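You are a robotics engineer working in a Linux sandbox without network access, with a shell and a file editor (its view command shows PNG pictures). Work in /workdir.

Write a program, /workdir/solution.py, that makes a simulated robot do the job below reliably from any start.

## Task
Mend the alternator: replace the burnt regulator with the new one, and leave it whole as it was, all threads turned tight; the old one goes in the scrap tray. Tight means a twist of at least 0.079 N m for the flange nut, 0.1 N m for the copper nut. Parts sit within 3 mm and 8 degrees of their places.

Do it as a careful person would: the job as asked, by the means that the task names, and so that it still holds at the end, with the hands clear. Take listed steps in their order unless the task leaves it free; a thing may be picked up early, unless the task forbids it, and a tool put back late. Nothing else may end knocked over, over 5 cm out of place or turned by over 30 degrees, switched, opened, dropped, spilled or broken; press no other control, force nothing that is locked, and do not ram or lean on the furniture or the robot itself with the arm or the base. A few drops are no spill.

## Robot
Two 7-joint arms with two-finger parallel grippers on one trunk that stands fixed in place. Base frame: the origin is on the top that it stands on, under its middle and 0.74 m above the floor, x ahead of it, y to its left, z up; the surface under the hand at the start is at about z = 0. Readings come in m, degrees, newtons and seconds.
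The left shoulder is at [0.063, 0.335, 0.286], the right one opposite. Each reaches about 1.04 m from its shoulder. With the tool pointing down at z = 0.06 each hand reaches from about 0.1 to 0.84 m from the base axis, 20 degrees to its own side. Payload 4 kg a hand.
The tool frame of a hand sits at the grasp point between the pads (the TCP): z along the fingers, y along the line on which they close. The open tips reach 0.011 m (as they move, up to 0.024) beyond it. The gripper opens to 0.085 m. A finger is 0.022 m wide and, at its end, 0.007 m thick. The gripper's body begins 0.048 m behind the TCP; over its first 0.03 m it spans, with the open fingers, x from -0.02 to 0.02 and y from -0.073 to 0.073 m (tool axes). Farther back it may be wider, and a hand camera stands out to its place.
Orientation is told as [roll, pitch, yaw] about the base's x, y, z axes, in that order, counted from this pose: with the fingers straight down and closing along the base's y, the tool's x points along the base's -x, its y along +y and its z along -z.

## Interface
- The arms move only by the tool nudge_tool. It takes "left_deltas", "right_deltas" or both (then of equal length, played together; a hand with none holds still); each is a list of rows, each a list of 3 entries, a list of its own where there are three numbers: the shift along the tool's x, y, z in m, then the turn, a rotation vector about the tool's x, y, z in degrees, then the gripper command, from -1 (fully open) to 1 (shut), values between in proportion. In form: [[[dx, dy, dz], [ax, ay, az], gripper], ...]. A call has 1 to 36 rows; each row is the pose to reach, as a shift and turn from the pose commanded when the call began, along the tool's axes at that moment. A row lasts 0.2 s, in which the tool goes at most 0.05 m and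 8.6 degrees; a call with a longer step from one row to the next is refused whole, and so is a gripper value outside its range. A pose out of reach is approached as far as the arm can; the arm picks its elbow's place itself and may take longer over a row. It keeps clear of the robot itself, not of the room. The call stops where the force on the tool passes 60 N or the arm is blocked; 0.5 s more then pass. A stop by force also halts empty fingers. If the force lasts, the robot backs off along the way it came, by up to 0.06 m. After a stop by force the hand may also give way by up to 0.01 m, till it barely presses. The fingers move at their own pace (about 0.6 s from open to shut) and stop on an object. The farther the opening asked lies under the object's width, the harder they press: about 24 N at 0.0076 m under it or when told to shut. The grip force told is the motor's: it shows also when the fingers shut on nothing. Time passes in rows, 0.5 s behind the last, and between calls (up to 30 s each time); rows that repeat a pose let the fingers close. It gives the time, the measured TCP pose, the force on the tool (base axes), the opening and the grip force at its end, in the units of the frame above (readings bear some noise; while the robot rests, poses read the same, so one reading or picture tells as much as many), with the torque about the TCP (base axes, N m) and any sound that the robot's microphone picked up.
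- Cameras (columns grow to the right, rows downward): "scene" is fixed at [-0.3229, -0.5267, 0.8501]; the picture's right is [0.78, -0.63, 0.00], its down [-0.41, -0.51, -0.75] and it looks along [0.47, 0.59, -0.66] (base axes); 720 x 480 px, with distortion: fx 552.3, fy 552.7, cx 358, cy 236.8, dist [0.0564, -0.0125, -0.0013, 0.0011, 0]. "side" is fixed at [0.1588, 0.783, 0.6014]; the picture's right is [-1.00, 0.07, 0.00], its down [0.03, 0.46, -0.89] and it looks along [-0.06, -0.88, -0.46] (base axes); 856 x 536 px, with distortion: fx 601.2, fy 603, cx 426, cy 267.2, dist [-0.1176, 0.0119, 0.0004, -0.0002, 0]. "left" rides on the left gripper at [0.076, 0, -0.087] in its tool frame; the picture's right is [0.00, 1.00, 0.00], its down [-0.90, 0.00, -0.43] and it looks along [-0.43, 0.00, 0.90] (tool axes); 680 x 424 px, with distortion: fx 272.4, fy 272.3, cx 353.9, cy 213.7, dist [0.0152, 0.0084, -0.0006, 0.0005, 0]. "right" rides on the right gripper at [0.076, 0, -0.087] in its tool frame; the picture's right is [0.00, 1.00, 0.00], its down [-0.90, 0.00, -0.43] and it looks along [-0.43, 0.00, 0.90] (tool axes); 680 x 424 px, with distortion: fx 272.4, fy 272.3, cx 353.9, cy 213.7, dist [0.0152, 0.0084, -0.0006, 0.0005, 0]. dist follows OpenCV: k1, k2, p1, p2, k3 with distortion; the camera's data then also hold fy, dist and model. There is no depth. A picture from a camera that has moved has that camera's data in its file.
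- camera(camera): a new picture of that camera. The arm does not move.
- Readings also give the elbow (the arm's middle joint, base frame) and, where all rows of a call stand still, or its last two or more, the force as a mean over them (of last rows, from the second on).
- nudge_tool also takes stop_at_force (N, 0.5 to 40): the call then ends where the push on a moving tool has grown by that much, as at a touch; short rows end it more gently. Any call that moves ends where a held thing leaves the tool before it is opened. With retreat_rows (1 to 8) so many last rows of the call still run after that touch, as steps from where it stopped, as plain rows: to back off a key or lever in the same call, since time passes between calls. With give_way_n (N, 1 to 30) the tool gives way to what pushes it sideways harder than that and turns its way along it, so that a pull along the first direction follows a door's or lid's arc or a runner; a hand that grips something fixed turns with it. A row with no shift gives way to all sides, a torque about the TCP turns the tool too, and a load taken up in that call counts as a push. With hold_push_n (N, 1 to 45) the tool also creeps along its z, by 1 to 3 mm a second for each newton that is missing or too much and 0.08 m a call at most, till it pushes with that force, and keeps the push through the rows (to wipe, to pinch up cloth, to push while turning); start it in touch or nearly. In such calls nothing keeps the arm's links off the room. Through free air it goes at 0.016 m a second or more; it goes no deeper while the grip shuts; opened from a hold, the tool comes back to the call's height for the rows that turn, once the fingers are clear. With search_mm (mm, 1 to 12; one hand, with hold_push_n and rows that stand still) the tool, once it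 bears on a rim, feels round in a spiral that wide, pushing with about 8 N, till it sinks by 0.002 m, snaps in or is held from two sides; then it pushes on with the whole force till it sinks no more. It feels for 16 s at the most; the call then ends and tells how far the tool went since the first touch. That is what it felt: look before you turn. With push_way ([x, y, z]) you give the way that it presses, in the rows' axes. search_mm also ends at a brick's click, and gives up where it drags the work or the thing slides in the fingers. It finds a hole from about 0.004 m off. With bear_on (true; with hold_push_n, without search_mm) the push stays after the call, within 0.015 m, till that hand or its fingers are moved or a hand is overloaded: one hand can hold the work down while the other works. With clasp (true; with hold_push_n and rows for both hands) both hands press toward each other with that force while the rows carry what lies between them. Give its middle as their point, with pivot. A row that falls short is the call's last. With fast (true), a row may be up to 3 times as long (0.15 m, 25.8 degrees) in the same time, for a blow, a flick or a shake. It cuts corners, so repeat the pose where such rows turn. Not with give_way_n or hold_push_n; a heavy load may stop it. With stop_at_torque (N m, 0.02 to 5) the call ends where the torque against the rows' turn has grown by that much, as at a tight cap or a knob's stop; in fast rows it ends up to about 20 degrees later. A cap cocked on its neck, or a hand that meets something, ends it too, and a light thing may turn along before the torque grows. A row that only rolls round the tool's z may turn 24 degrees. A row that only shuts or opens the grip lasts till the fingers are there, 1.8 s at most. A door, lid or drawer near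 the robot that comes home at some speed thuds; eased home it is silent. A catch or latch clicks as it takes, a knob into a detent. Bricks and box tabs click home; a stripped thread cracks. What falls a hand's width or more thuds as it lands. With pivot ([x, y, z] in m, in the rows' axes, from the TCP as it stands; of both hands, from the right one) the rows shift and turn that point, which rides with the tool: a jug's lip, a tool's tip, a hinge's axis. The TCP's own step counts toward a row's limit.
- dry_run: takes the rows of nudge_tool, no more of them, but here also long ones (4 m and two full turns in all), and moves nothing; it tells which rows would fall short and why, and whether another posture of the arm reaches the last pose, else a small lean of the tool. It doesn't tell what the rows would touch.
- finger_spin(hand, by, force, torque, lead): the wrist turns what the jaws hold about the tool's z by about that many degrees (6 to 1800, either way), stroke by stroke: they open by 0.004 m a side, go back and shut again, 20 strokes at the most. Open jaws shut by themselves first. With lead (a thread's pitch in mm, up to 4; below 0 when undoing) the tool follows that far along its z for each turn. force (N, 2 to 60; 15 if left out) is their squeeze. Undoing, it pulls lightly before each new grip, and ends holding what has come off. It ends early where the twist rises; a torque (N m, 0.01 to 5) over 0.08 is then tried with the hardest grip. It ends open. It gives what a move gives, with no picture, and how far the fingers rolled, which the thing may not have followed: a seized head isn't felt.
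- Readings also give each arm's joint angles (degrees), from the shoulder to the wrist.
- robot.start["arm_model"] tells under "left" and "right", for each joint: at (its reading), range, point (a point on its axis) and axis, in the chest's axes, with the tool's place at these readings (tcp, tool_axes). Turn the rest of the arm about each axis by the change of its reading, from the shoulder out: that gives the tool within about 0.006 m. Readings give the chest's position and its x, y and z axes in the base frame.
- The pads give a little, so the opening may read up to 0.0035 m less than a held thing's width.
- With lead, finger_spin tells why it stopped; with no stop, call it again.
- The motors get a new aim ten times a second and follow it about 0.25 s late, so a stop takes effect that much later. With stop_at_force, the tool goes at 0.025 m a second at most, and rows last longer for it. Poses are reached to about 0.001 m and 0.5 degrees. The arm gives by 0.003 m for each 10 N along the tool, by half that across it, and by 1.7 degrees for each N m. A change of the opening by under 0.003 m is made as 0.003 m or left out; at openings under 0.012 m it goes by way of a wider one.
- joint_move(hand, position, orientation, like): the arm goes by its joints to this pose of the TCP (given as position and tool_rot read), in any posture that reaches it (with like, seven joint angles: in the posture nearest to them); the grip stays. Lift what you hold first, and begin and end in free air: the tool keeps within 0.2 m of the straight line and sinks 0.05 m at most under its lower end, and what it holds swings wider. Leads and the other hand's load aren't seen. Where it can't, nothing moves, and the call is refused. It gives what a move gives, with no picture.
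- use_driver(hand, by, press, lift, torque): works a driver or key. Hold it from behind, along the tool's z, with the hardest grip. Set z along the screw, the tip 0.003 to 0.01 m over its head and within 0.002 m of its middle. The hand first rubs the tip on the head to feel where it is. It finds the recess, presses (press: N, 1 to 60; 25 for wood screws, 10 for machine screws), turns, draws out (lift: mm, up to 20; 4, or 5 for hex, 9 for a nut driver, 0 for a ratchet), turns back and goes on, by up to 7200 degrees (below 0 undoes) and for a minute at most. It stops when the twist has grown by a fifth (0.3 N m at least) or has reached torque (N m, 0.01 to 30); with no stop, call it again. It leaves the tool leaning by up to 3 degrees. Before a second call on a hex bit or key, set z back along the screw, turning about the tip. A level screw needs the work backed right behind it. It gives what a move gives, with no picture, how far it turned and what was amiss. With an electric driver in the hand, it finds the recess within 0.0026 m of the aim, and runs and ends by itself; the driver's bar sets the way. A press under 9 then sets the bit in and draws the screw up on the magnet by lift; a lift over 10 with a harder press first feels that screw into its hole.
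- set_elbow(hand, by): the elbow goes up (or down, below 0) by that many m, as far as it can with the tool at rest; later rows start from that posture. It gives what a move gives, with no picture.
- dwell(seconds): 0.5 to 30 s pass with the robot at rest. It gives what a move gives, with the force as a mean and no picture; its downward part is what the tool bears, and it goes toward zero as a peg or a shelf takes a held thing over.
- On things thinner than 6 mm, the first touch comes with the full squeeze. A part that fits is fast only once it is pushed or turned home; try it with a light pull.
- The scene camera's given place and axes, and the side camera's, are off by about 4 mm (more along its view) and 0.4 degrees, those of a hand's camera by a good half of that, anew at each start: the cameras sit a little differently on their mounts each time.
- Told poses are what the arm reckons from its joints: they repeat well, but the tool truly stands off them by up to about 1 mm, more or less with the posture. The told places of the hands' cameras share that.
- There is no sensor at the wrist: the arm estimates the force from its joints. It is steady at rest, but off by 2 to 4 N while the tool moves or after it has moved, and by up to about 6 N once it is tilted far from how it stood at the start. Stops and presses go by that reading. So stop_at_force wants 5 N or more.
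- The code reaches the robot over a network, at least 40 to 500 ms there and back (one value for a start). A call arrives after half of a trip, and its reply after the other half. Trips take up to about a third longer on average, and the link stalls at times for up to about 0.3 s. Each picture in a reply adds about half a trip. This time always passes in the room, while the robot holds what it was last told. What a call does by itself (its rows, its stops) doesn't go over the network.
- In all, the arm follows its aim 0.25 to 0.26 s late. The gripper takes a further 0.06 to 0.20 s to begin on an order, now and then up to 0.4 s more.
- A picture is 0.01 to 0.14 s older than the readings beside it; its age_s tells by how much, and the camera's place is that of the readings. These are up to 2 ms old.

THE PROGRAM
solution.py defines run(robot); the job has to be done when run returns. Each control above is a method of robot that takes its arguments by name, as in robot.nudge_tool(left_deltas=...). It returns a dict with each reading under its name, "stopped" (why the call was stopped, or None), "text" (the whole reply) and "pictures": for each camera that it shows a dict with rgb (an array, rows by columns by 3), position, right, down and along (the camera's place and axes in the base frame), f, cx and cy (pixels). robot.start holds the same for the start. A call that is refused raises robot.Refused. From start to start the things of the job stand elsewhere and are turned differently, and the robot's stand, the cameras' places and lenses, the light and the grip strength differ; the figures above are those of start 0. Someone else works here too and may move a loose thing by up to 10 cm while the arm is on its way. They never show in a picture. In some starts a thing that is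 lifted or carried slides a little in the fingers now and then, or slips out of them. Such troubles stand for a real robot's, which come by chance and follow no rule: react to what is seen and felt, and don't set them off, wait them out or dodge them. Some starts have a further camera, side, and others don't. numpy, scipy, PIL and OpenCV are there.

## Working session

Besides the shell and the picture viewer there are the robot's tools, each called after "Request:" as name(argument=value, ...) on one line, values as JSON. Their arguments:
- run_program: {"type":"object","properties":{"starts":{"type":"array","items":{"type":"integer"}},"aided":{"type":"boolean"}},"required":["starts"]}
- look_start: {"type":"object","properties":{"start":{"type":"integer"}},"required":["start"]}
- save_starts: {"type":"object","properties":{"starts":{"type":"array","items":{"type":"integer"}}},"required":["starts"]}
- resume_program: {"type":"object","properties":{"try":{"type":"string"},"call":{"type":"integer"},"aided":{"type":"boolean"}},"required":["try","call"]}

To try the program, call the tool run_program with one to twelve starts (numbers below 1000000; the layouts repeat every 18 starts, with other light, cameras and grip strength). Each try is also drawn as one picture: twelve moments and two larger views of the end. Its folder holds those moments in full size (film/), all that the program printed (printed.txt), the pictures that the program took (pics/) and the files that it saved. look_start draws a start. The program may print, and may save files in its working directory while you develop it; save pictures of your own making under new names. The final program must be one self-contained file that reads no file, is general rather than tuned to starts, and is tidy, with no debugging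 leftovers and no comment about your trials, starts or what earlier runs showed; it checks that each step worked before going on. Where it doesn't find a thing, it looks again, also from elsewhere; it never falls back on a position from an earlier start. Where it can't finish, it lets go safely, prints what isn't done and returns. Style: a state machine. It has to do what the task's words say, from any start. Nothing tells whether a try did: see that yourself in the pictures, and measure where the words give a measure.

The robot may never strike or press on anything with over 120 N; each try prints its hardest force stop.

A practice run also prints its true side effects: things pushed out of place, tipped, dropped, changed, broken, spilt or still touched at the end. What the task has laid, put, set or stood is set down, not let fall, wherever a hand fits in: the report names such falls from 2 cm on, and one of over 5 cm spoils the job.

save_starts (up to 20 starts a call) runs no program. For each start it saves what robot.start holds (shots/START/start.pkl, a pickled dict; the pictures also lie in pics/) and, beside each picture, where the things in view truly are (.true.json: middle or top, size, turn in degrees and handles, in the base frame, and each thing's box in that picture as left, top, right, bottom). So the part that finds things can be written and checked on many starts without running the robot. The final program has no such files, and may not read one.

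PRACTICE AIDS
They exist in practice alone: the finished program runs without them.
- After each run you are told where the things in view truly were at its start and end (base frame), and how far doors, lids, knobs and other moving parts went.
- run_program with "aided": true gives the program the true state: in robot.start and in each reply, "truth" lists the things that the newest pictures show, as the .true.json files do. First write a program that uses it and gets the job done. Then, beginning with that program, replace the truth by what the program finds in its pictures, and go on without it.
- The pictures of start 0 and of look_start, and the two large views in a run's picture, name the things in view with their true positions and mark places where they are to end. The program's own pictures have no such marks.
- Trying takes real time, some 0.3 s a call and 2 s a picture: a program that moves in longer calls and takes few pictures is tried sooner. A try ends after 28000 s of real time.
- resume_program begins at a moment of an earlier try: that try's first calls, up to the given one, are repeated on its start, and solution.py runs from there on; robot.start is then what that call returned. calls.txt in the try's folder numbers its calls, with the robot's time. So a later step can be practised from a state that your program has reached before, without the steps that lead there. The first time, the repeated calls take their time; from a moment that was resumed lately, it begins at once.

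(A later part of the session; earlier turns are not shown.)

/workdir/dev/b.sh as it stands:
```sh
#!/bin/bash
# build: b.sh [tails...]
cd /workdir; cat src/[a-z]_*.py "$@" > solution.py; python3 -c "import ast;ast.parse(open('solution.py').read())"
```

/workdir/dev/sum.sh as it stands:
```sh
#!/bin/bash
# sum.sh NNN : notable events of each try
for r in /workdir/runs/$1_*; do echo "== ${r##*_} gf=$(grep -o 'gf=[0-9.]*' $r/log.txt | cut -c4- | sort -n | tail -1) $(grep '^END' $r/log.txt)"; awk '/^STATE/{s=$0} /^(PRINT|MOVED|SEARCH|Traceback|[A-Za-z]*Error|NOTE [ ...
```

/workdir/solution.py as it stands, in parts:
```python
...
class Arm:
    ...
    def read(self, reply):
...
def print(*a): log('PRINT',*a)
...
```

Request:
run_program(starts=[91,92,93,94,95,96,97,98,99,100,101,102], aided=true)

```text
start 91: the program ran to its end; ended at 1131 s after 409 calls; force stops 0; side effects: none; picture: runs/029_start91/film.png
truly, at the start (base frame, m): new regulator middle [0.085, -0.047, 0.012], turned 88.0 degrees; alternator cover middle [0.2, 0.12, 0.153], turned -90.0 degrees; insulating bush middle [0.235, 0.15, 0.167], turned -90.0 degrees; flange nut middle [0.174, 0.16, 0.165], turned -90.0 degrees; flange nut middle [0.174, 0.08, 0.165], turned -90.0 degrees; copper nut middle [0.235, 0.15, 0.177], turned -90.0 degrees; burnt regulator middle [0.167, 0.12, 0.146], turned -90.0 degrees; scrap top [0.235, -0.103, 0.004], turned -80.0 degrees; alternator leaflet middle [0.458, 0.039, 0.133], turned -80.0 degrees
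truly, at the end (base frame, m): new regulator middle [0.167, 0.12, 0.146], turned -90.0 degrees; alternator cover middle [0.201, 0.12, 0.153], turned -90.0 degrees; insulating bush middle [0.236, 0.15, 0.167], turned -91.0 degrees; flange nut middle [0.174, 0.16, 0.165], turned 114.0 degrees; flange nut middle [0.174, 0.08, 0.165], turned 163.0 degrees; copper nut middle [0.235, 0.15, 0.177], turned 114.0 degrees; burnt regulator middle [0.237, -0.099, 0.016], turned -167.0 degrees; scrap top [0.235, -0.103, 0.004], turned -80.0 degrees; clear lid middle [0.24, -0.445, 0.032], turned -90.0 degrees; fuse board leaflet middle [0.474, -0.7, 0.133], turned -90.0 degrees; black relay middle [0.105, -0.51, 0.026], turned -90.0 degrees; grey relay middle [0.105, -0.45, 0.026], turned -90.0 degrees
end INSPECT burnt regulator 1131

start 92: the program ran to its end; ended at 1159 s after 383 calls; force stops 0; side effects: none; picture: runs/029_start92/film.png
truly, at the start (base frame, m): new regulator middle [0.062, 0.169, 0.012], turned -63.0 degrees; alternator cover middle [0.2, 0.12, 0.153], turned -90.0 degrees; insulating bush middle [0.235, 0.15, 0.167], turned -90.0 degrees; flange nut middle [0.174, 0.16, 0.165], turned -90.0 degrees; flange nut middle [0.174, 0.08, 0.165], turned -90.0 degrees; copper nut middle [0.235, 0.15, 0.177], turned -90.0 degrees; burnt regulator middle [0.167, 0.12, 0.146], turned -90.0 degrees; scrap top [0.136, -0.122, 0.004], turned -73.0 degrees; alternator leaflet middle [0.438, 0.127, 0.133], turned -98.0 degrees; bearing cap middle [0.435, -0.21, 0.01], turned -92.0 degrees
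truly, at the end (base frame, m): new regulator middle [0.168, 0.12, 0.146], turned -90.0 degrees; alternator cover middle [0.201, 0.12, 0.153], turned -90.0 degrees; insulating bush middle [0.236, 0.15, 0.167], turned -91.0 degrees; flange nut middle [0.174, 0.16, 0.165], turned 124.0 degrees; flange nut middle [0.174, 0.08, 0.165], turned 174.0 degrees; copper nut middle [0.235, 0.15, 0.177], turned 127.0 degrees; burnt regulator middle [0.133, -0.115, 0.016], turned -163.0 degrees; scrap top [0.136, -0.122, 0.004], turned -73.0 degrees; clear lid middle [0.24, -0.445, 0.032], turned -90.0 degrees; fuse board leaflet middle [0.474, -0.7, 0.133], turned -90.0 degrees; black relay middle [0.105, -0.51, 0.026], turned -90.0 degrees; grey relay middle [0.105, -0.45, 0.026], turned -90.0 degrees
end INSPECT burnt regulator 1159

start 93: the program ran to its end; ended at 1116 s after 394 calls; force stops 0; side effects: none; picture: runs/029_start93/film.png
truly, at the start (base frame, m): new regulator middle [0.029, -0.14, 0.012], turned 155.0 degrees; alternator cover middle [0.2, 0.12, 0.153], turned -90.0 degrees; insulating bush middle [0.235, 0.15, 0.167], turned -90.0 degrees; flange nut middle [0.174, 0.16, 0.165], turned -90.0 degrees; flange nut middle [0.174, 0.08, 0.165], turned -90.0 degrees; copper nut middle [0.235, 0.15, 0.177], turned -90.0 degrees; burnt regulator middle [0.167, 0.12, 0.146], turned -90.0 degrees; scrap top [0.237, -0.096, 0.004], turned -100.0 degrees; alternator leaflet middle [0.462, 0.085, 0.133], turned -80.0 degrees; bearing cap middle [0.435, -0.21, 0.01], turned -92.0 degrees; scrap tray middle [0.237, -0.096, 0.015], turned -100.0 degrees
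truly, at the end (base frame, m): new regulator middle [0.168, 0.12, 0.146], turned -90.0 degrees; alternator cover middle [0.2, 0.12, 0.153], turned -90.0 degrees; insulating bush middle [0.235, 0.15, 0.167], turned -97.0 degrees; flange nut middle [0.174, 0.16, 0.165], turned 122.0 degrees; flange nut middle [0.174, 0.08, 0.165], turned 171.0 degrees; copper nut middle [0.235, 0.15, 0.177], turned 124.0 degrees; burnt regulator middle [0.235, -0.099, 0.016], turned -132.0 degrees; scrap top [0.237, -0.096, 0.004], turned -100.0 degrees; clear lid middle [0.24, -0.445, 0.032], turned -90.0 degrees; fuse board leaflet middle [0.474, -0.7, 0.133], turned -90.0 degrees; black relay middle [0.105, -0.51, 0.026], turned -90.0 degrees; grey relay middle [0.105, -0.45, 0.026], turned -90.0 degrees
end INSPECT burnt regulator 1116

start 94: the program ran to its end; ended at 1034 s after 375 calls; force stops 0; side effects: none; picture: runs/029_start94/film.png
truly, at the start (base frame, m): new regulator middle [0.053, -0.154, 0.012], turned 113.0 degrees; alternator cover middle [0.2, 0.12, 0.153], turned -90.0 degrees; insulating bush middle [0.235, 0.15, 0.167], turned -90.0 degrees; flange nut middle [0.174, 0.16, 0.165], turned -90.0 degrees; flange nut middle [0.174, 0.08, 0.165], turned -90.0 degrees; copper nut middle [0.235, 0.15, 0.177], turned -90.0 degrees; burnt regulator middle [0.167, 0.12, 0.146], turned -90.0 degrees; scrap top [0.186, -0.1, 0.004], turned -90.0 degrees; alternator leaflet middle [0.435, 0.202, 0.133], turned -91.0 degrees; bearing cap middle [0.435, -0.21, 0.01], turned -92.0 degrees
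truly, at the end (base frame, m): new regulator middle [0.167, 0.12, 0.146], turned -90.0 degrees; alternator cover middle [0.2, 0.12, 0.153], turned -90.0 degrees; insulating bush middle [0.235, 0.15, 0.167], turned -91.0 degrees; flange nut middle [0.174, 0.16, 0.165], turned 121.0 degrees; flange nut middle [0.174, 0.08, 0.165], turned 169.0 degrees; copper nut middle [0.235, 0.15, 0.177], turned 122.0 degrees; burnt regulator middle [0.187, -0.097, 0.016], turned -179.0 degrees; scrap top [0.186, -0.1, 0.004], turned -90.0 degrees; clear lid middle [0.24, -0.445, 0.032], turned -90.0 degrees; fuse board leaflet middle [0.474, -0.7, 0.133], turned -90.0 degrees; black relay middle [0.105, -0.51, 0.026], turned -90.0 degrees; grey relay middle [0.105, -0.45, 0.026], turned -90.0 degrees
end INSPECT burnt regulator 1034

start 95: the program ran to its end; ended at 950 s after 394 calls; force stops 0; side effects: none; picture: runs/029_start95/film.png
truly, at the start (base frame, m): new regulator middle [0.068, -0.133, 0.012], turned -111.0 degrees; slip ring guard middle [0.198, 0.02, 0.146], turned -90.0 degrees; alternator cover middle [0.2, 0.02, 0.153], turned -90.0 degrees; insulating bush middle [0.235, 0.05, 0.167], turned -90.0 degrees; flange nut middle [0.174, 0.06, 0.165], turned -90.0 degrees; flange nut middle [0.174, -0.02, 0.165], turned -90.0 degrees; copper nut middle [0.235, 0.05, 0.177], turned -90.0 degrees; burnt regulator middle [0.167, 0.02, 0.146], turned -90.0 degrees; scrap top [0.22, -0.194, 0.004], turned -73.0 degrees; alternator leaflet middle [0.47, 0.062, 0.133], turned -99.0 degrees; bearing cap middle [0.435, -0.31, 0.01], turned -92.0 degrees; scrap tray middle [0.22, -0.194, 0.015], turned -73.0 degrees
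truly, at the end (base frame, m): new regulator middle [0.168, 0.02, 0.146], turned -90.0 degrees; slip ring guard middle [0.199, 0.02, 0.146], turned -90.0 degrees; alternator cover middle [0.2, 0.019, 0.153], turned -90.0 degrees; insulating bush middle [0.235, 0.049, 0.167], turned -88.0 degrees; flange nut middle [0.174, 0.06, 0.165], turned 173.0 degrees; flange nut middle [0.174, -0.02, 0.165], turned 166.0 degrees; copper nut middle [0.235, 0.05, 0.177], turned 114.0 degrees; burnt regulator middle [0.22, -0.192, 0.016], turned -163.0 degrees; scrap top [0.22, -0.194, 0.004], turned -73.0 degrees; clear lid middle [0.24, -0.545, 0.032], turned -90.0 degrees; camshaft middle [0.268, 0.695, 0.041], turned 0.0 degrees; grey relay middle [0.105, -0.55, 0.026], turned -90.0 degrees; black relay middle [0.105, -0.61, 0.026], turned -90.0 degrees; camshaft rest middle [0.323, 0.695, 0.02], turned 0.0 degrees
end INSPECT burnt regulator 950

start 96: the program ran to its end; ended at 986 s after 392 calls; force stops 0; side effects: none; picture: runs/029_start96/film.png
truly, at the start (base frame, m): new regulator middle [0.085, -0.112, 0.012], turned -59.0 degrees; alternator cover middle [0.2, 0.02, 0.153], turned -90.0 degrees; insulating bush middle [0.235, 0.05, 0.167], turned -90.0 degrees; flange nut middle [0.174, 0.06, 0.165], turned -90.0 degrees; flange nut middle [0.174, -0.02, 0.165], turned -90.0 degrees; copper nut middle [0.235, 0.05, 0.177], turned -90.0 degrees; burnt regulator middle [0.167, 0.02, 0.146], turned -90.0 degrees; scrap top [0.23, -0.197, 0.004], turned -89.0 degrees; alternator leaflet middle [0.452, 0.077, 0.133], turned -99.0 degrees
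truly, at the end (base frame, m): new regulator middle [0.167, 0.02, 0.146], turned -90.0 degrees; slip ring guard middle [0.199, 0.02, 0.146], turned -90.0 degrees; alternator cover middle [0.2, 0.019, 0.153], turned -90.0 degrees; insulating bush middle [0.235, 0.05, 0.167], turned -76.0 degrees; flange nut middle [0.174, 0.06, 0.165], turned -129.0 degrees; flange nut middle [0.174, -0.02, 0.165], turned 163.0 degrees; copper nut middle [0.235, 0.05, 0.177], turned 111.0 degrees; burnt regulator middle [0.227, -0.19, 0.016], turned -176.0 degrees; scrap top [0.23, -0.197, 0.004], turned -89.0 degrees; clear lid middle [0.24, -0.545, 0.032], turned -90.0 degrees; camshaft middle [0.268, 0.695, 0.041], turned 0.0 degrees; grey relay middle [0.105, -0.55, 0.026], turned -90.0 degrees; black relay middle [0.105, -0.61, 0.026], turned -90.0 degrees; camshaft rest middle [0.323, 0.695, 0.02], turned 0.0 degrees
end INSPECT burnt regulator 986

start 97: the program ran to its end; ended at 1210 s after 423 calls; force stops 0; side effects: none; picture: runs/029_start97/film.png
truly, at the start (base frame, m): new regulator middle [0.034, -0.196, 0.012], turned -38.0 degrees; alternator cover middle [0.2, 0.12, 0.153], turned -90.0 degrees; insulating bush middle [0.235, 0.15, 0.167], turned -90.0 degrees; flange nut middle [0.174, 0.16, 0.165], turned -90.0 degrees; flange nut middle [0.174, 0.08, 0.165], turned -90.0 degrees; copper nut middle [0.235, 0.15, 0.177], turned -90.0 degrees; burnt regulator middle [0.167, 0.12, 0.146], turned -90.0 degrees; scrap top [0.197, -0.115, 0.004], turned -116.0 degrees; alternator leaflet middle [0.443, 0.087, 0.133], turned -97.0 degrees; bearing cap middle [0.435, -0.21, 0.01], turned -92.0 degrees; scrap tray middle [0.197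, -0.115, 0.015], turned -116.0 degrees
truly, at the end (base frame, m): new regulator middle [0.167, 0.12, 0.146], turned -90.0 degrees; alternator cover middle [0.2, 0.12, 0.153], turned -90.0 degrees; insulating bush middle [0.235, 0.15, 0.167], turned -90.0 degrees; flange nut middle [0.174, 0.16, 0.165], turned 124.0 degrees; flange nut middle [0.174, 0.08, 0.165], turned 111.0 degrees; copper nut middle [0.235, 0.15, 0.177], turned 126.0 degrees; burnt regulator middle [0.195, -0.112, 0.016], turned -152.0 degrees; scrap top [0.197, -0.115, 0.004], turned -116.0 degrees; clear lid middle [0.24, -0.445, 0.032], turned -90.0 degrees; fuse board leaflet middle [0.474, -0.7, 0.133], turned -90.0 degrees; black relay middle [0.105, -0.51, 0.026], turned -90.0 degrees; grey relay middle [0.105, -0.45, 0.026], turned -90.0 degrees
end INSPECT burnt regulator 1210

start 98: the program ran to its end; ended at 1120 s after 391 calls; force stops 0; side effects: none; picture: runs/029_start98/film.png
truly, at the start (base frame, m): new regulator middle [0.141, -0.024, 0.012], turned 104.0 degrees; slip ring guard middle [0.198, 0.12, 0.146], turned -90.0 degrees; alternator cover middle [0.2, 0.12, 0.153], turned -90.0 degrees; insulating bush middle [0.235, 0.15, 0.167], turned -90.0 degrees; flange nut middle [0.174, 0.16, 0.165], turned -90.0 degrees; flange nut middle [0.174, 0.08, 0.165], turned -90.0 degrees; copper nut middle [0.235, 0.15, 0.177], turned -90.0 degrees; burnt regulator middle [0.167, 0.12, 0.146], turned -90.0 degrees; scrap top [0.277, -0.13, 0.004], turned -77.0 degrees; alternator leaflet middle [0.49, 0.134, 0.133], turned -90.0 degrees
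truly, at the end (base frame, m): new regulator middle [0.167, 0.12, 0.146], turned -90.0 degrees; slip ring guard middle [0.197, 0.12, 0.146], turned -93.0 degrees; alternator cover middle [0.2, 0.121, 0.153], turned -90.0 degrees; insulating bush middle [0.235, 0.15, 0.167], turned -91.0 degrees; flange nut middle [0.174, 0.16, 0.165], turned 115.0 degrees; flange nut middle [0.174, 0.08, 0.165], turned 104.0 degrees; copper nut middle [0.235, 0.15, 0.177], turned 57.0 degrees; burnt regulator middle [0.272, -0.122, 0.016], turned -165.0 degrees; scrap top [0.277, -0.13, 0.004], turned -77.0 degrees; clear lid middle [0.24, -0.445, 0.032], turned -90.0 degrees; fuse board leaflet middle [0.474, -0.7, 0.133], turned -90.0 degrees; black relay middle [0.105, -0.51, 0.026], turned -90.0 degrees; grey relay middle [0.105, -0.45, 0.026], turned -90.0 degrees
end INSPECT burnt regulator 1120

start 99: the program ran to its end; ended at 1089 s after 413 calls; force stops 0; side effects: none; picture: runs/029_start99/film.png
truly, at the start (base frame, m): new regulator middle [0.002, -0.124, 0.012], turned -96.0 degrees; alternator cover middle [0.15, 0.07, 0.153], turned -90.0 degrees; insulating bush middle [0.185, 0.1, 0.167], turned -90.0 degrees; flange nut middle [0.124, 0.11, 0.165], turned -90.0 degrees; flange nut middle [0.124, 0.03, 0.165], turned -90.0 degrees; copper nut middle [0.185, 0.1, 0.177], turned -90.0 degrees; burnt regulator middle [0.117, 0.07, 0.146], turned -90.0 degrees; scrap top [0.142, -0.148, 0.004], turned -73.0 degrees; alternator leaflet middle [0.383, 0.103, 0.133], turned -101.0 degrees; bearing cap middle [0.385, -0.26, 0.01], turned -92.0 degrees
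truly, at the end (base frame, m): new regulator middle [0.118, 0.07, 0.146], turned -90.0 degrees; alternator cover middle [0.15, 0.07, 0.153], turned -90.0 degrees; insulating bush middle [0.185, 0.1, 0.167], turned -91.0 degrees; flange nut middle [0.124, 0.11, 0.165], turned 106.0 degrees; flange nut middle [0.124, 0.03, 0.165], turned 159.0 degrees; copper nut middle [0.185, 0.1, 0.177], turned 170.0 degrees; burnt regulator middle [0.138, -0.143, 0.016], turned -167.0 degrees; scrap top [0.142, -0.148, 0.004], turned -73.0 degrees; clear lid middle [0.19, -0.495, 0.032], turned -90.0 degrees; fuse board leaflet middle [0.424, -0.75, 0.133], turned -90.0 degrees
end INSPECT burnt regulator 1089

start 100: the program ran to its end; ended at 1099 s after 378 calls; force stops 0; side effects: none; picture: runs/029_start100/film.png
truly, at the start (base frame, m): new regulator middle [0.063, -0.105, 0.012], turned 20.0 degrees; alternator cover middle [0.2, 0.12, 0.153], turned -90.0 degrees; insulating bush middle [0.235, 0.15, 0.167], turned -90.0 degrees; flange nut middle [0.174, 0.16, 0.165], turned -90.0 degrees; flange nut middle [0.174, 0.08, 0.165], turned -90.0 degrees; copper nut middle [0.235, 0.15, 0.177], turned -90.0 degrees; burnt regulator middle [0.167, 0.12, 0.146], turned -90.0 degrees; scrap top [0.219, -0.135, 0.004], turned -96.0 degrees; alternator leaflet middle [0.436, 0.085, 0.133], turned -83.0 degrees; bearing cap middle [0.435, -0.21, 0.01], turned -92.0 degrees
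truly, at the end (base frame, m): new regulator middle [0.167, 0.12, 0.146], turned -90.0 degrees; alternator cover middle [0.201, 0.12, 0.153], turned -90.0 degrees; insulating bush middle [0.235, 0.15, 0.167], turned -90.0 degrees; flange nut middle [0.174, 0.16, 0.165], turned 123.0 degrees; flange nut middle [0.174, 0.08, 0.165], turned 172.0 degrees; copper nut middle [0.235, 0.15, 0.177], turned 125.0 degrees; burnt regulator middle [0.22, -0.129, 0.016], turned 177.0 degrees; scrap top [0.219, -0.135, 0.004], turned -96.0 degrees; clear lid middle [0.24, -0.445, 0.032], turned -90.0 degrees; fuse board leaflet middle [0.474, -0.7, 0.133], turned -90.0 degrees; black relay middle [0.105, -0.51, 0.026], turned -90.0 degrees; grey relay middle [0.105, -0.45, 0.026], turned -90.0 degrees
end INSPECT burnt regulator 1098

start 101: the program ran to its end; ended at 1229 s after 402 calls; force stops 0; side effects: none; picture: runs/029_start101/film.png
truly, at the start (base frame, m): new regulator middle [0.057, -0.185, 0.012], turned 74.0 degrees; alternator cover middle [0.2, 0.12, 0.153], turned -90.0 degrees; insulating bush middle [0.235, 0.15, 0.167], turned -90.0 degrees; flange nut middle [0.174, 0.16, 0.165], turned -90.0 degrees; flange nut middle [0.174, 0.08, 0.165], turned -90.0 degrees; copper nut middle [0.235, 0.15, 0.177], turned -90.0 degrees; burnt regulator middle [0.167, 0.12, 0.146], turned -90.0 degrees; scrap top [0.186, -0.11, 0.004], turned -90.0 degrees; alternator leaflet middle [0.459, 0.136, 0.133], turned -82.0 degrees
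truly, at the end (base frame, m): new regulator middle [0.167, 0.12, 0.146], turned -90.0 degrees; alternator cover middle [0.2, 0.121, 0.153], turned -90.0 degrees; insulating bush middle [0.235, 0.15, 0.167], turned -91.0 degrees; flange nut middle [0.174, 0.16, 0.165], turned 114.0 degrees; flange nut middle [0.174, 0.08, 0.165], turned 161.0 degrees; copper nut middle [0.235, 0.15, 0.177], turned 114.0 degrees; burnt regulator middle [0.187, -0.103, 0.016], turned -178.0 degrees; scrap top [0.186, -0.11, 0.004], turned -90.0 degrees; clear lid middle [0.24, -0.445, 0.032], turned -90.0 degrees; fuse board leaflet middle [0.474, -0.7, 0.133], turned -90.0 degrees; black relay middle [0.105, -0.51, 0.026], turned -90.0 degrees; grey relay middle [0.105, -0.45, 0.026], turned -90.0 degrees
end INSPECT burnt regulator 1229

start 102: the program ran to its end; ended at 1156 s after 488 calls; force stops 0; side effects: none; picture: runs/029_start102/film.png
truly, at the start (base frame, m): new regulator middle [0.044, -0.183, 0.012], turned 3.0 degrees; slip ring guard middle [0.198, 0.02, 0.146], turned -90.0 degrees; alternator cover middle [0.2, 0.02, 0.153], turned -90.0 degrees; insulating bush middle [0.235, 0.05, 0.167], turned -90.0 degrees; flange nut middle [0.174, 0.06, 0.165], turned -90.0 degrees; flange nut middle [0.174, -0.02, 0.165], turned -90.0 degrees; copper nut middle [0.235, 0.05, 0.177], turned -90.0 degrees; burnt regulator middle [0.167, 0.02, 0.146], turned -90.0 degrees; scrap top [0.193, -0.18, 0.004], turned -93.0 degrees; alternator leaflet middle [0.418, -0.02, 0.133], turned -92.0 degrees; scrap tray middle [0.193, -0.18, 0.015], turned -93.0 degrees; bearing cap middle [0.435, -0.31, 0.01], turned -92.0 degrees
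truly, at the end (base frame, m): new regulator middle [0.167, 0.02, 0.146], turned -90.0 degrees; slip ring guard middle [0.197, 0.02, 0.146], turned -89.0 degrees; alternator cover middle [0.201, 0.02, 0.153], turned -90.0 degrees; insulating bush middle [0.235, 0.05, 0.167], turned -102.0 degrees; flange nut middle [0.174, 0.06, 0.165], turned 164.0 degrees; flange nut middle [0.174, -0.02, 0.165], turned 156.0 degrees; copper nut middle [0.235, 0.05, 0.177], turned 104.0 degrees; burnt regulator middle [0.193, -0.176, 0.016], turned 180.0 degrees; scrap top [0.193, -0.181, 0.004], turned -93.0 degrees; clear lid middle [0.24, -0.545, 0.032], turned -90.0 degrees; grey relay middle [0.105, -0.55, 0.026], turned -90.0 degrees; black relay middle [0.105, -0.61, 0.026], turned -90.0 degrees
end INSPECT burnt regulator 1156
```

```bash
cd /workdir; cp -r src bak/src_029; dev/sum.sh 029 | cut -c1-190; for r in runs/029_*; do echo -n "$(grep -c untwist $r/log.txt)/$(grep -c '  dry' $r/log.txt) "; done; echo; cat runs/029_start91/printed.txt; ls runs/029_start91; tail -3 runs/029_start91/calls.txt | cut -c1-200
```

```text
== start100 gf=23.8 END t 1098.4
== start101 gf=44.7 END t 1229.1
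== start102 gf=43.6 END t 1156.4
  PUT_ASIDE copper nut 0.0 call 57 ::   59 [151] l 22 [257.4 126.6 233.6  16.9] w=0.0 gf=33.0 F=[2.1, 0.8, -0.7] Tz=0.05 q=[130, 9, 95, 121, -10, 60, -46] T abs [321. 115.   0. 163.] tilt 12
  PUT_ASIDE copper nut 0.0 call 57 :: PRINT copper nut: the arm has not got there (stopped in row 11 (left hand): the held thing left the tool; the commanded pose is now the measured one)
  PUT_ASIDE copper nut 0.0 call 57 :: NOTE HAND [([0.321, 0.115, 0.013], 73.0, 123)]
== start91 gf=45.6 END t 1130.6
== start92 gf=20.6 END t 1158.8
== start93 gf=26.5 END t 1115.9
  PICK_UP insulating bush 0.0 call 312 :: PRINT insulating bush: it is not where it was
  PICK_UP insulating bush 0.0 call 312 :: NOTE LOOSE [([0.335, 0.107, 0.006], -97.0, 0)]
== start94 gf=29.6 END t 1033.9
== start95 gf=21.7 END t 949.5
== start96 gf=27.5 END t 986.3
  PUT_ASIDE flange nut 0.0 call 109 ::   111 [300] l 16 [320.2 164.3 192.1 -45.1] w=0.0 gf=19.6 F=[0.9, 1.4, -0.1] Tz=0.02 q=[80, 13, 57, 121, -14, 53, 30] T [   7.7    0.3 -192.   -99.9] ti
  PUT_ASIDE flange nut 0.0 call 109 :: PRINT flange nut: the arm has not got there (stopped in row 13 (left hand): the held thing left the tool; the commanded pose is now the measured one)
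  PUT_ASIDE flange nut 0.0 call 109 :: NOTE HAND [([0.324, 0.16, 0.005], 125.0, 3), ([0.174, -0.02, 0.165], -90.0, 0)]
== start97 gf=22.7 END t 1210.0
  PICK_UP slip ring guard 0.0 call 199 :: PRINT slip ring guard: it is not where it was
  PICK_UP slip ring guard 0.0 call 199 :: NOTE LOOSE [([0.117, -0.02, 0.012], -90.0, 0)]
  PICK_UP flange nut 0.0 call 262 :: PRINT flange nut: the fingers have not taken it
  PICK_UP flange nut 0.0 call 262 :: NOTE LOOSE [([0.319, 0.244, 0.004], 15.0, 0), ([0.097, -0.046, 0.004], 40.0, 0)]
== start98 gf=41.7 END t 1119.5
== start99 gf=25.4 END t 1088.9
  TAKE_OFF alternator cover 0.0 call 146 ::   151 [444] l 14 [150.3  69.7 236.4 -75. ] w=0.0 gf=12.8 F=[-2.3, -0.3, -1.7] Tz=0.08 q=[93, 0, 23, 121, 0, 59, 5] T [  -0.4    0.5 -107.4   74. ]
  TAKE_OFF alternator cover 0.0 call 146 :: PRINT alternator cover: it has slipped out of the fingers
  TAKE_OFF alternator cover 0.0 call 146 :: NOTE HAND [([0.15, 0.07, 0.153], -91.0, 0)]
  PICK_UP flange nut 0.0 call 282 :: PRINT flange nut: the fingers have not taken it
  PICK_UP flange nut 0.0 call 282 :: NOTE LOOSE [([0.432, -0.208, 0.004], 29.0, 0), ([0.124, 0.03, 0.165], 158.0, 0)]
3/0 7/0 3/0 9/0 0/0 1/0 1/0 1/24 1/0 0/0 2/0 0/0 
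end INSPECT burnt regulator 1131
calls.txt
film
film.png
log.txt
pics
pics.pkl
printed.txt
solution.py
407 1124.7 s camera
408 1125.2 s dry_run
409 1130.6 s nudge_tool
```

View /workdir/runs/029_start102/film.png

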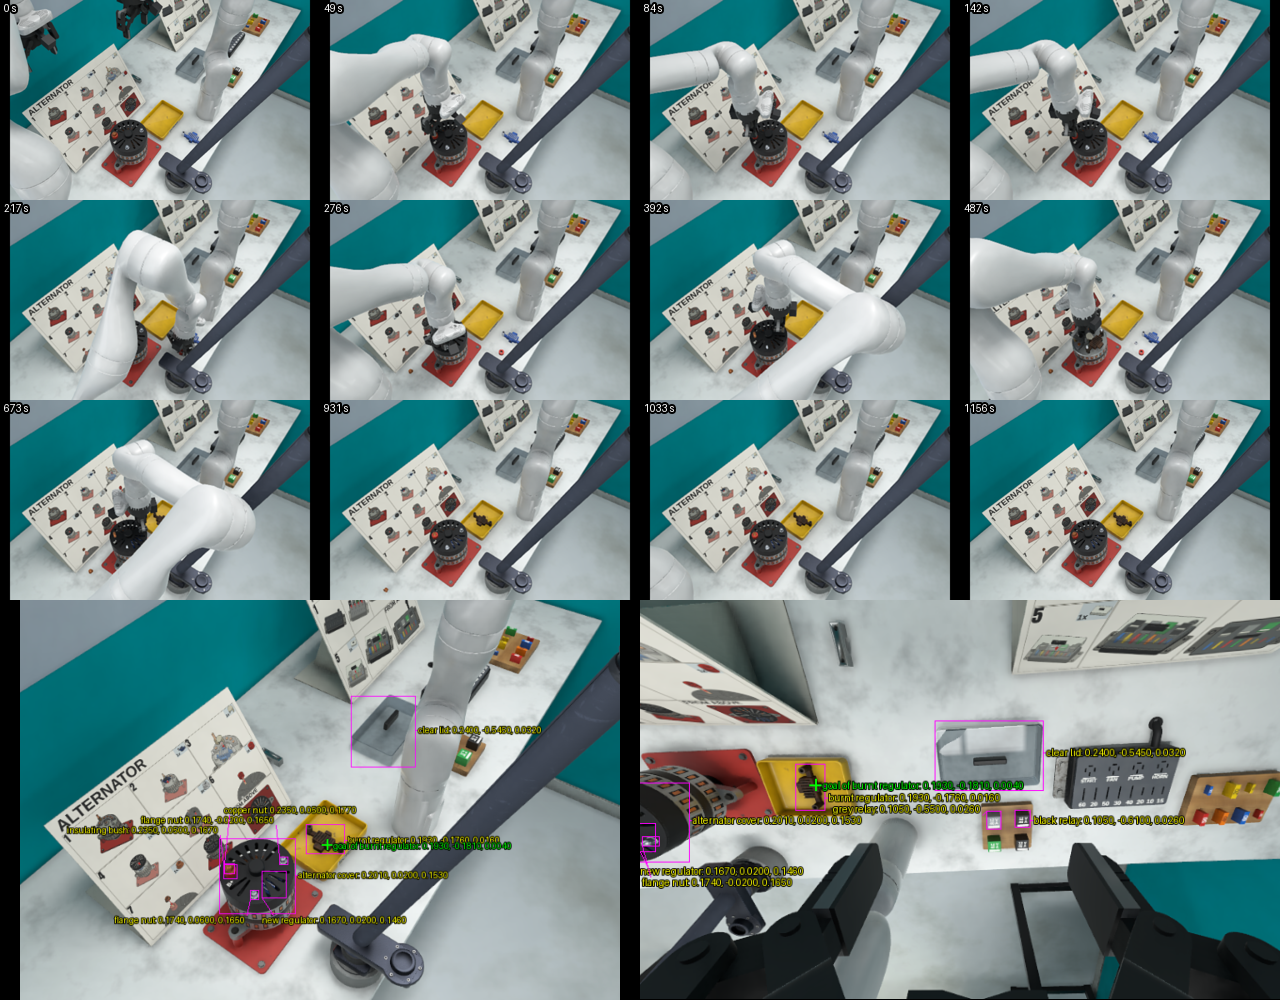

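```bash
cd /workdir && grep -E '^STATE|rests|elbow' runs/029_start102/log.txt | grep -iE 'copper|rests|elbow' | cut -c1-210; grep -B2 -m1 '  dry' runs/029_start96/log.txt | cut -c1-200; for s in 92 101; do awk '/^STATE/{s=$2" "$3" "$4} /untwist/{print s, last} /q=/{last=$0; sub(/ w=.*q=/," q=",last); sub(/ T .*/,"",last); if(prev)print "        ->",last; prev=0} /untwist/{prev=1}' runs/029_start$s/log.txt | cut -c1-150; done | head -24
```

```text
STATE TAKE_OFF copper nut 0.0 call 27 t 40 cpu 13
STATE PUT_ASIDE copper nut 0.0 call 57 t 148 cpu 13
STATE BACK_OFF copper nut 0.0 call 59 t 151 cpu 13
STATE SEARCH copper nut 0.0 call 61 t 154 cpu 13
    rests 1 [(180, 1.32, [289.0, 157.0, 0.0, 0.0]), (104, 1.3, [288.0, 157.0, 0.0, -17.0]), (0.0, 1.16, [290.0, 157.0, 0.0, 0.0])] bare True true ([289, 157, 7], 103)
    rests 2 [(104, 1.43, [288.0, 157.0, 0.0, -16.0]), (180, 1.13, [287.0, 156.0, 0.0, 0.0]), (0.0, 1.06, [289.0, 156.0, 0.0, 0.0])] bare True true ([289, 157, 7], 103)
NOTE elbow -0.04 [-0.03, 0.1481, 0.6551] 
NOTE elbow -0.04 [-0.0188, 0.0861, 0.6199] 
STATE PICK_UP copper nut 104 call 372 t 896 cpu 35
STATE PUT_ASIDE copper nut 104 call 382 t 916 cpu 35
STATE PICK_UP copper nut 104 call 388 t 924 cpu 35
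STATE TURN_OVER copper nut 104 call 403 t 956 cpu 35
NOTE elbow 0.2 [0.1109, 0.335, 0.703] 
NOTE elbow 0.2 [0.1561, 0.2499, 0.688] 
NOTE elbow 0.2 [0.2449, 0.0719, 0.5621] 
STATE SEARCH copper nut 104 call 416 t 977 cpu 36
    rests 1 [(0.0, 1.74, [368.0, 389.0, 0.0, 0.0]), (180, 1.63, [370.0, 389.0, 0.0, 0.0]), (104, 1.17, [366.0, 388.0, 0.0, -159.0])] bare True true ([370, 390, 5], 0)
    rests 2 [(0.0, 1.66, [368.0, 389.0, 0.0, 0.0]), (180, 1.51, [368.0, 391.0, 0.0, 0.0]), (104, 0.86, [372.0, 388.0, 0.0, -40.0])] bare True true ([370, 390, 5], 0)
    rests 3 [(0.0, 1.69, [368.0, 389.0, 0.0, 0.0]), (180, 1.53, [370.0, 389.0, 0.0, 0.0]), (104, 0.72, [369.0, 393.0, 0.0, 72.0])] bare True true ([370, 390, 5], 0)
STATE PICK_UP copper nut 0.0 call 440 t 1020 cpu 51
STATE FIT copper nut 0.0 call 449 t 1035 cpu 51
STATE TIGHTEN copper nut 0.0 call 455 t 1044 cpu 51
STATE INSPECT copper nut 0.0 call 481 t 1148 cpu 51
PUT_ASIDE flange nut   108 [348] l 14 [279.7 129.4 399.6 -39.3] q=[-96, 2, -136, 91, 1, 90, -1]
        ->   109 [355] l 0 [279.6 130.5 399.6 -38.8] q=[-79, 2, -120, 90, 2, 91, -2]
TAKE_OFF flange nut   119 [376] l 11 [280.2 129.9 400.2 172.7] q=[-90, 2, -129, 90, 1, 91, 148]
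        ->   120 [383] l 0 [280.1 129.9 399.7 173. ] q=[-76, 2, -117, 90, 2, 91, 146]
PICK_UP new regulator   196 [596] l 21 [ 279.5  130.4  399.8 -148.5] q=[-82, 2, -123, 90, 2, 91, 108]
        ->   197 [602] l 0 [ 279.6  130.7  400.4 -148.7] q=[-82, 2, -123, 90, 2, 91, 108]
PICK_UP new regulator   202 [614] l 21 [ 280.3  130.2  399.6 -148.4] q=[-77, 2, -118, 90, 2, 90, 107]
        ->   203 [620] l 0 [ 280.3  129.9  399.6 -149.4] q=[-75, 2, -116, 90, 2, 90, 108]
PICK_UP new regulator   207 [631] l 21 [ 280.2  130.4  400.  -149.1] q=[-80, 2, -120, 90, 1, 90, 109]
        ->   208 [636] l 0 [ 280.3  130.3  399.5 -149.1] q=[-81, 1, -122, 90, 1, 91, 109]
FIT new regulator   215 [654] l 21 [ 279.4  129.9  400.2 -149.7] q=[-82, 2, -123, 91, 2, 90, 108]
        ->   216 [664] l 0 [279.8 130.2 400.   23.6] q=[-82, 2, -122, 90, 2, 91, -64]
PICK_UP slip ring   229 [689] l 18 [279.  130.5 399.4 -41.6] q=[-91, 2, -131, 91, 1, 90, 1]   
        ->   230 [695] l 0 [279.8 130.  400.4 -41.4] q=[-74, 2, -115, 90, 2, 90, 0]   
```

```bash
cd /workdir && awk '/^STATE TIGHTEN/{n++} n==3' runs/029_start92/log.txt | sed 's/ F=[^]]*\]//; s/ q=[^]]*\]//; s/  */ /g' | cut -c1-260 | sed -n '14,34p'
```

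```text
 369 [1096] l 11 [ 234.5 150.2 201.1 -165.9] w=12.7 gf=20.0 Tz=0.12 T [ -0.4 0.3 -26.1 149.9] tilt 0 
 370 [1103] l 14 [234.3 149.9 201.4 74. ] w=12.7 gf=20.0 Tz=0.02 T [ 0.2 -0.6 -26.4 -90. ] tilt 0 
 371 [1108] l 11 [ 234.8 150.1 200.5 -166.1] w=12.7 gf=19.4 Tz=0.19 T [ -0.3 0.2 -26.5 -89.9] tilt 0 
 372 [1112] l 9 [234.3 150.3 200.9 -46. ] w=12.7 gf=19.8 Tz=0.12 T [ 0.7 0.3 -26.9 150. ] tilt 0 
 373 [1140] l 0 [234.5 150.2 199.9 -50.6] w=21.7 gf=0.1 Tz=0.1 T [ 0.6 0.3 -26.9 -90.4] tilt 0 the twist at the wrist rose to the torque asked for ['fingers rolled: 240.0']
 374 [1143] l 6 [234.6 150.1 199.6 9.4] w=12.7 gf=19.8 Tz=-0.08 T [ 0.3 -0.3 -26.6 -150.4] tilt 0 
 375 [1144] l 1 [234.6 150.1 199.6 4.9] w=13.1 gf=20.0 Tz=0.23 T [ 0.3 -0.2 -26.6 -146.9] tilt 0 
 376 [1145] l 1 [234.7 150.1 199.6 -0.2] w=14.1 gf=20.0 Tz=0.31 T [ 0.2 -0.1 -26.6 -142.8] tilt 0 
 377 [1146] l 1 [234.6 150.1 199.6 -0.8] w=26.8 gf=0.0 Tz=0.06 T [ 0.3 -0.2 -26.6 -142.2] tilt 0 
 378 [1148] l 4 [234.3 150.2 244.8 -0.8] w=27.2 gf=0.1 Tz=0.02 T [ 0.5 -0.3 -71.8 -142.2] tilt 0 
STATE INSPECT copper nut 0.0 call 378 t 1148 cpu 23
 380 [1152] l 14 [122.3 -55.8 200. -80.8] w=27.2 gf=0.2 Tz=0.1 T abs [ 134.9 -121.1 4. -73. ] tilt 0 
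 381 pic
 find yellow 1 [ 132.5 -112.5 0. 13.5] 0.82
 sight burnt regulator 0.0 1.52 vs guess [ 2.4 -0.3 0. 0. 0. 3. ] vs true [-0.5 -2.2 0. -0.5] tilt 0
 383 [1159] l 25 [299.4 520.8 420.1 3.3] w=85.1 gf=0.0 Tz=0.07 T abs [ 134.9 -121.1 4. -73. ] tilt 0 
PRINT The alternator is mended.
END t 1158.8
```

```bash
cd /workdir && awk 'length>110{print FILENAME":"FNR": "$0}' src/*.py; dev/b.sh; wc -l solution.py; python3 - <<'E'
import ast,re,collections
s=open('/workdir/solution.py').read(); t=ast.parse(s)
names=[n.name for n in ast.walk(t) if isinstance(n,(ast.FunctionDef,ast.ClassDef))]+[x.id for n in ast.walk(t) if isinstance(n,ast.Assign) for tt in n.targets for x in ast.walk(tt) if isinstance(x,ast.Name)]+[a.asname or a.name for n in ast.walk(t) if isinstance(n,(ast.Import,ast.ImportFrom)) for a in n.names]+[n.attr for n in ast.walk(t) if isinstance(n,ast.Attribute) and isinstance(n.ctx,ast.Store)]
print([n for n in set(names) if len(re.findall(r'\b%s\b'%n,s))<2])
for f in ast.walk(t):
    if isinstance(f,ast.FunctionDef):
        st={n.id for n in ast.walk(f) if isinstance(n,ast.Name) and isinstance(n.ctx,ast.Store)}|{a.arg for a in f.args.args}
        ld={n.id for n in ast.walk(f) if isinstance(n,ast.Name) and isinstance(n.ctx,ast.Load)}
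        if st-ld-{'_','self'}: print(f.name,st-ld)
E
```

```text
src/b_things.py:68:     shape.solids += [column(lid, 20, 23), *(column([*outer[k:k + 2], *inner[k:k + 2]], 0, 23) for k in range(10))]
src/c_vision.py:7:     return motion(1000 * np.array(data["position"], float), Rotation.from_matrix(axes).as_rotvec(degrees=True))
src/c_vision.py:273:     middles = [search([picture], COVER_PATTERN, (x - 24, x + 24, y - 24, y + 24))[0][:2, 3] for picture in close]
src/d_arm.py:147:         """Goes to the pose in a posture with those joints near their middles, with a lower elbow if need be."""
src/e_bench.py:106:     180, grasps_about(0, 0, 28, (0, 180), 46, serves=False) + grasps_about(0, -13.6, 28, (90, 270), 43.9, serves=False),
src/e_bench.py:109: NEW_RESTS = REGULATOR, replace(OVERTURNED, grasps=turning(0, 28, 46, (0, 180), lean=45) + OVERTURNED.grasps[2:])
src/e_bench.py:264:                         and over_table(forearm[-1]) and all(solid.gap(forearm).min() > 60 for solid in obstacles)
src/f_job.py:138:         self.set_down(max(poses, key=lambda pose: self.merit(self.arm, pose, self.grasp, obstacles)), Place.TRAY)
src/f_job.py:235:                   for part in (self.new, *self.layers) if part.place is not Place.SEAT or part.rise is not None]
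src/f_job.py:266:         bench.tray = self.find(views, "scrap tray", TRAY_PATTERN, bench.on_alternator(ALTERNATOR_SOLIDS), area)
src/f_job.py:351:         """Score, kind and pose for each way the part may lie, the best first. Lying on a side shows faintly."""
src/f_job.py:356:                 ways.append((score + 0.2 * bool(kind.tilt and not kind.round) - 0.2 * part.missed(kind, pose), kind, pose))
src/f_job.py:470:             there = 0 if part.kind.round or part.kind.tilt else self.merit(arm, self.seat(part), grasp, round_seat)
1792 solution.py
['back_off', 'turn_over', 'take_off', 'pick_up', 'fit', 'inspect', 'tighten', '__post_init__']
```

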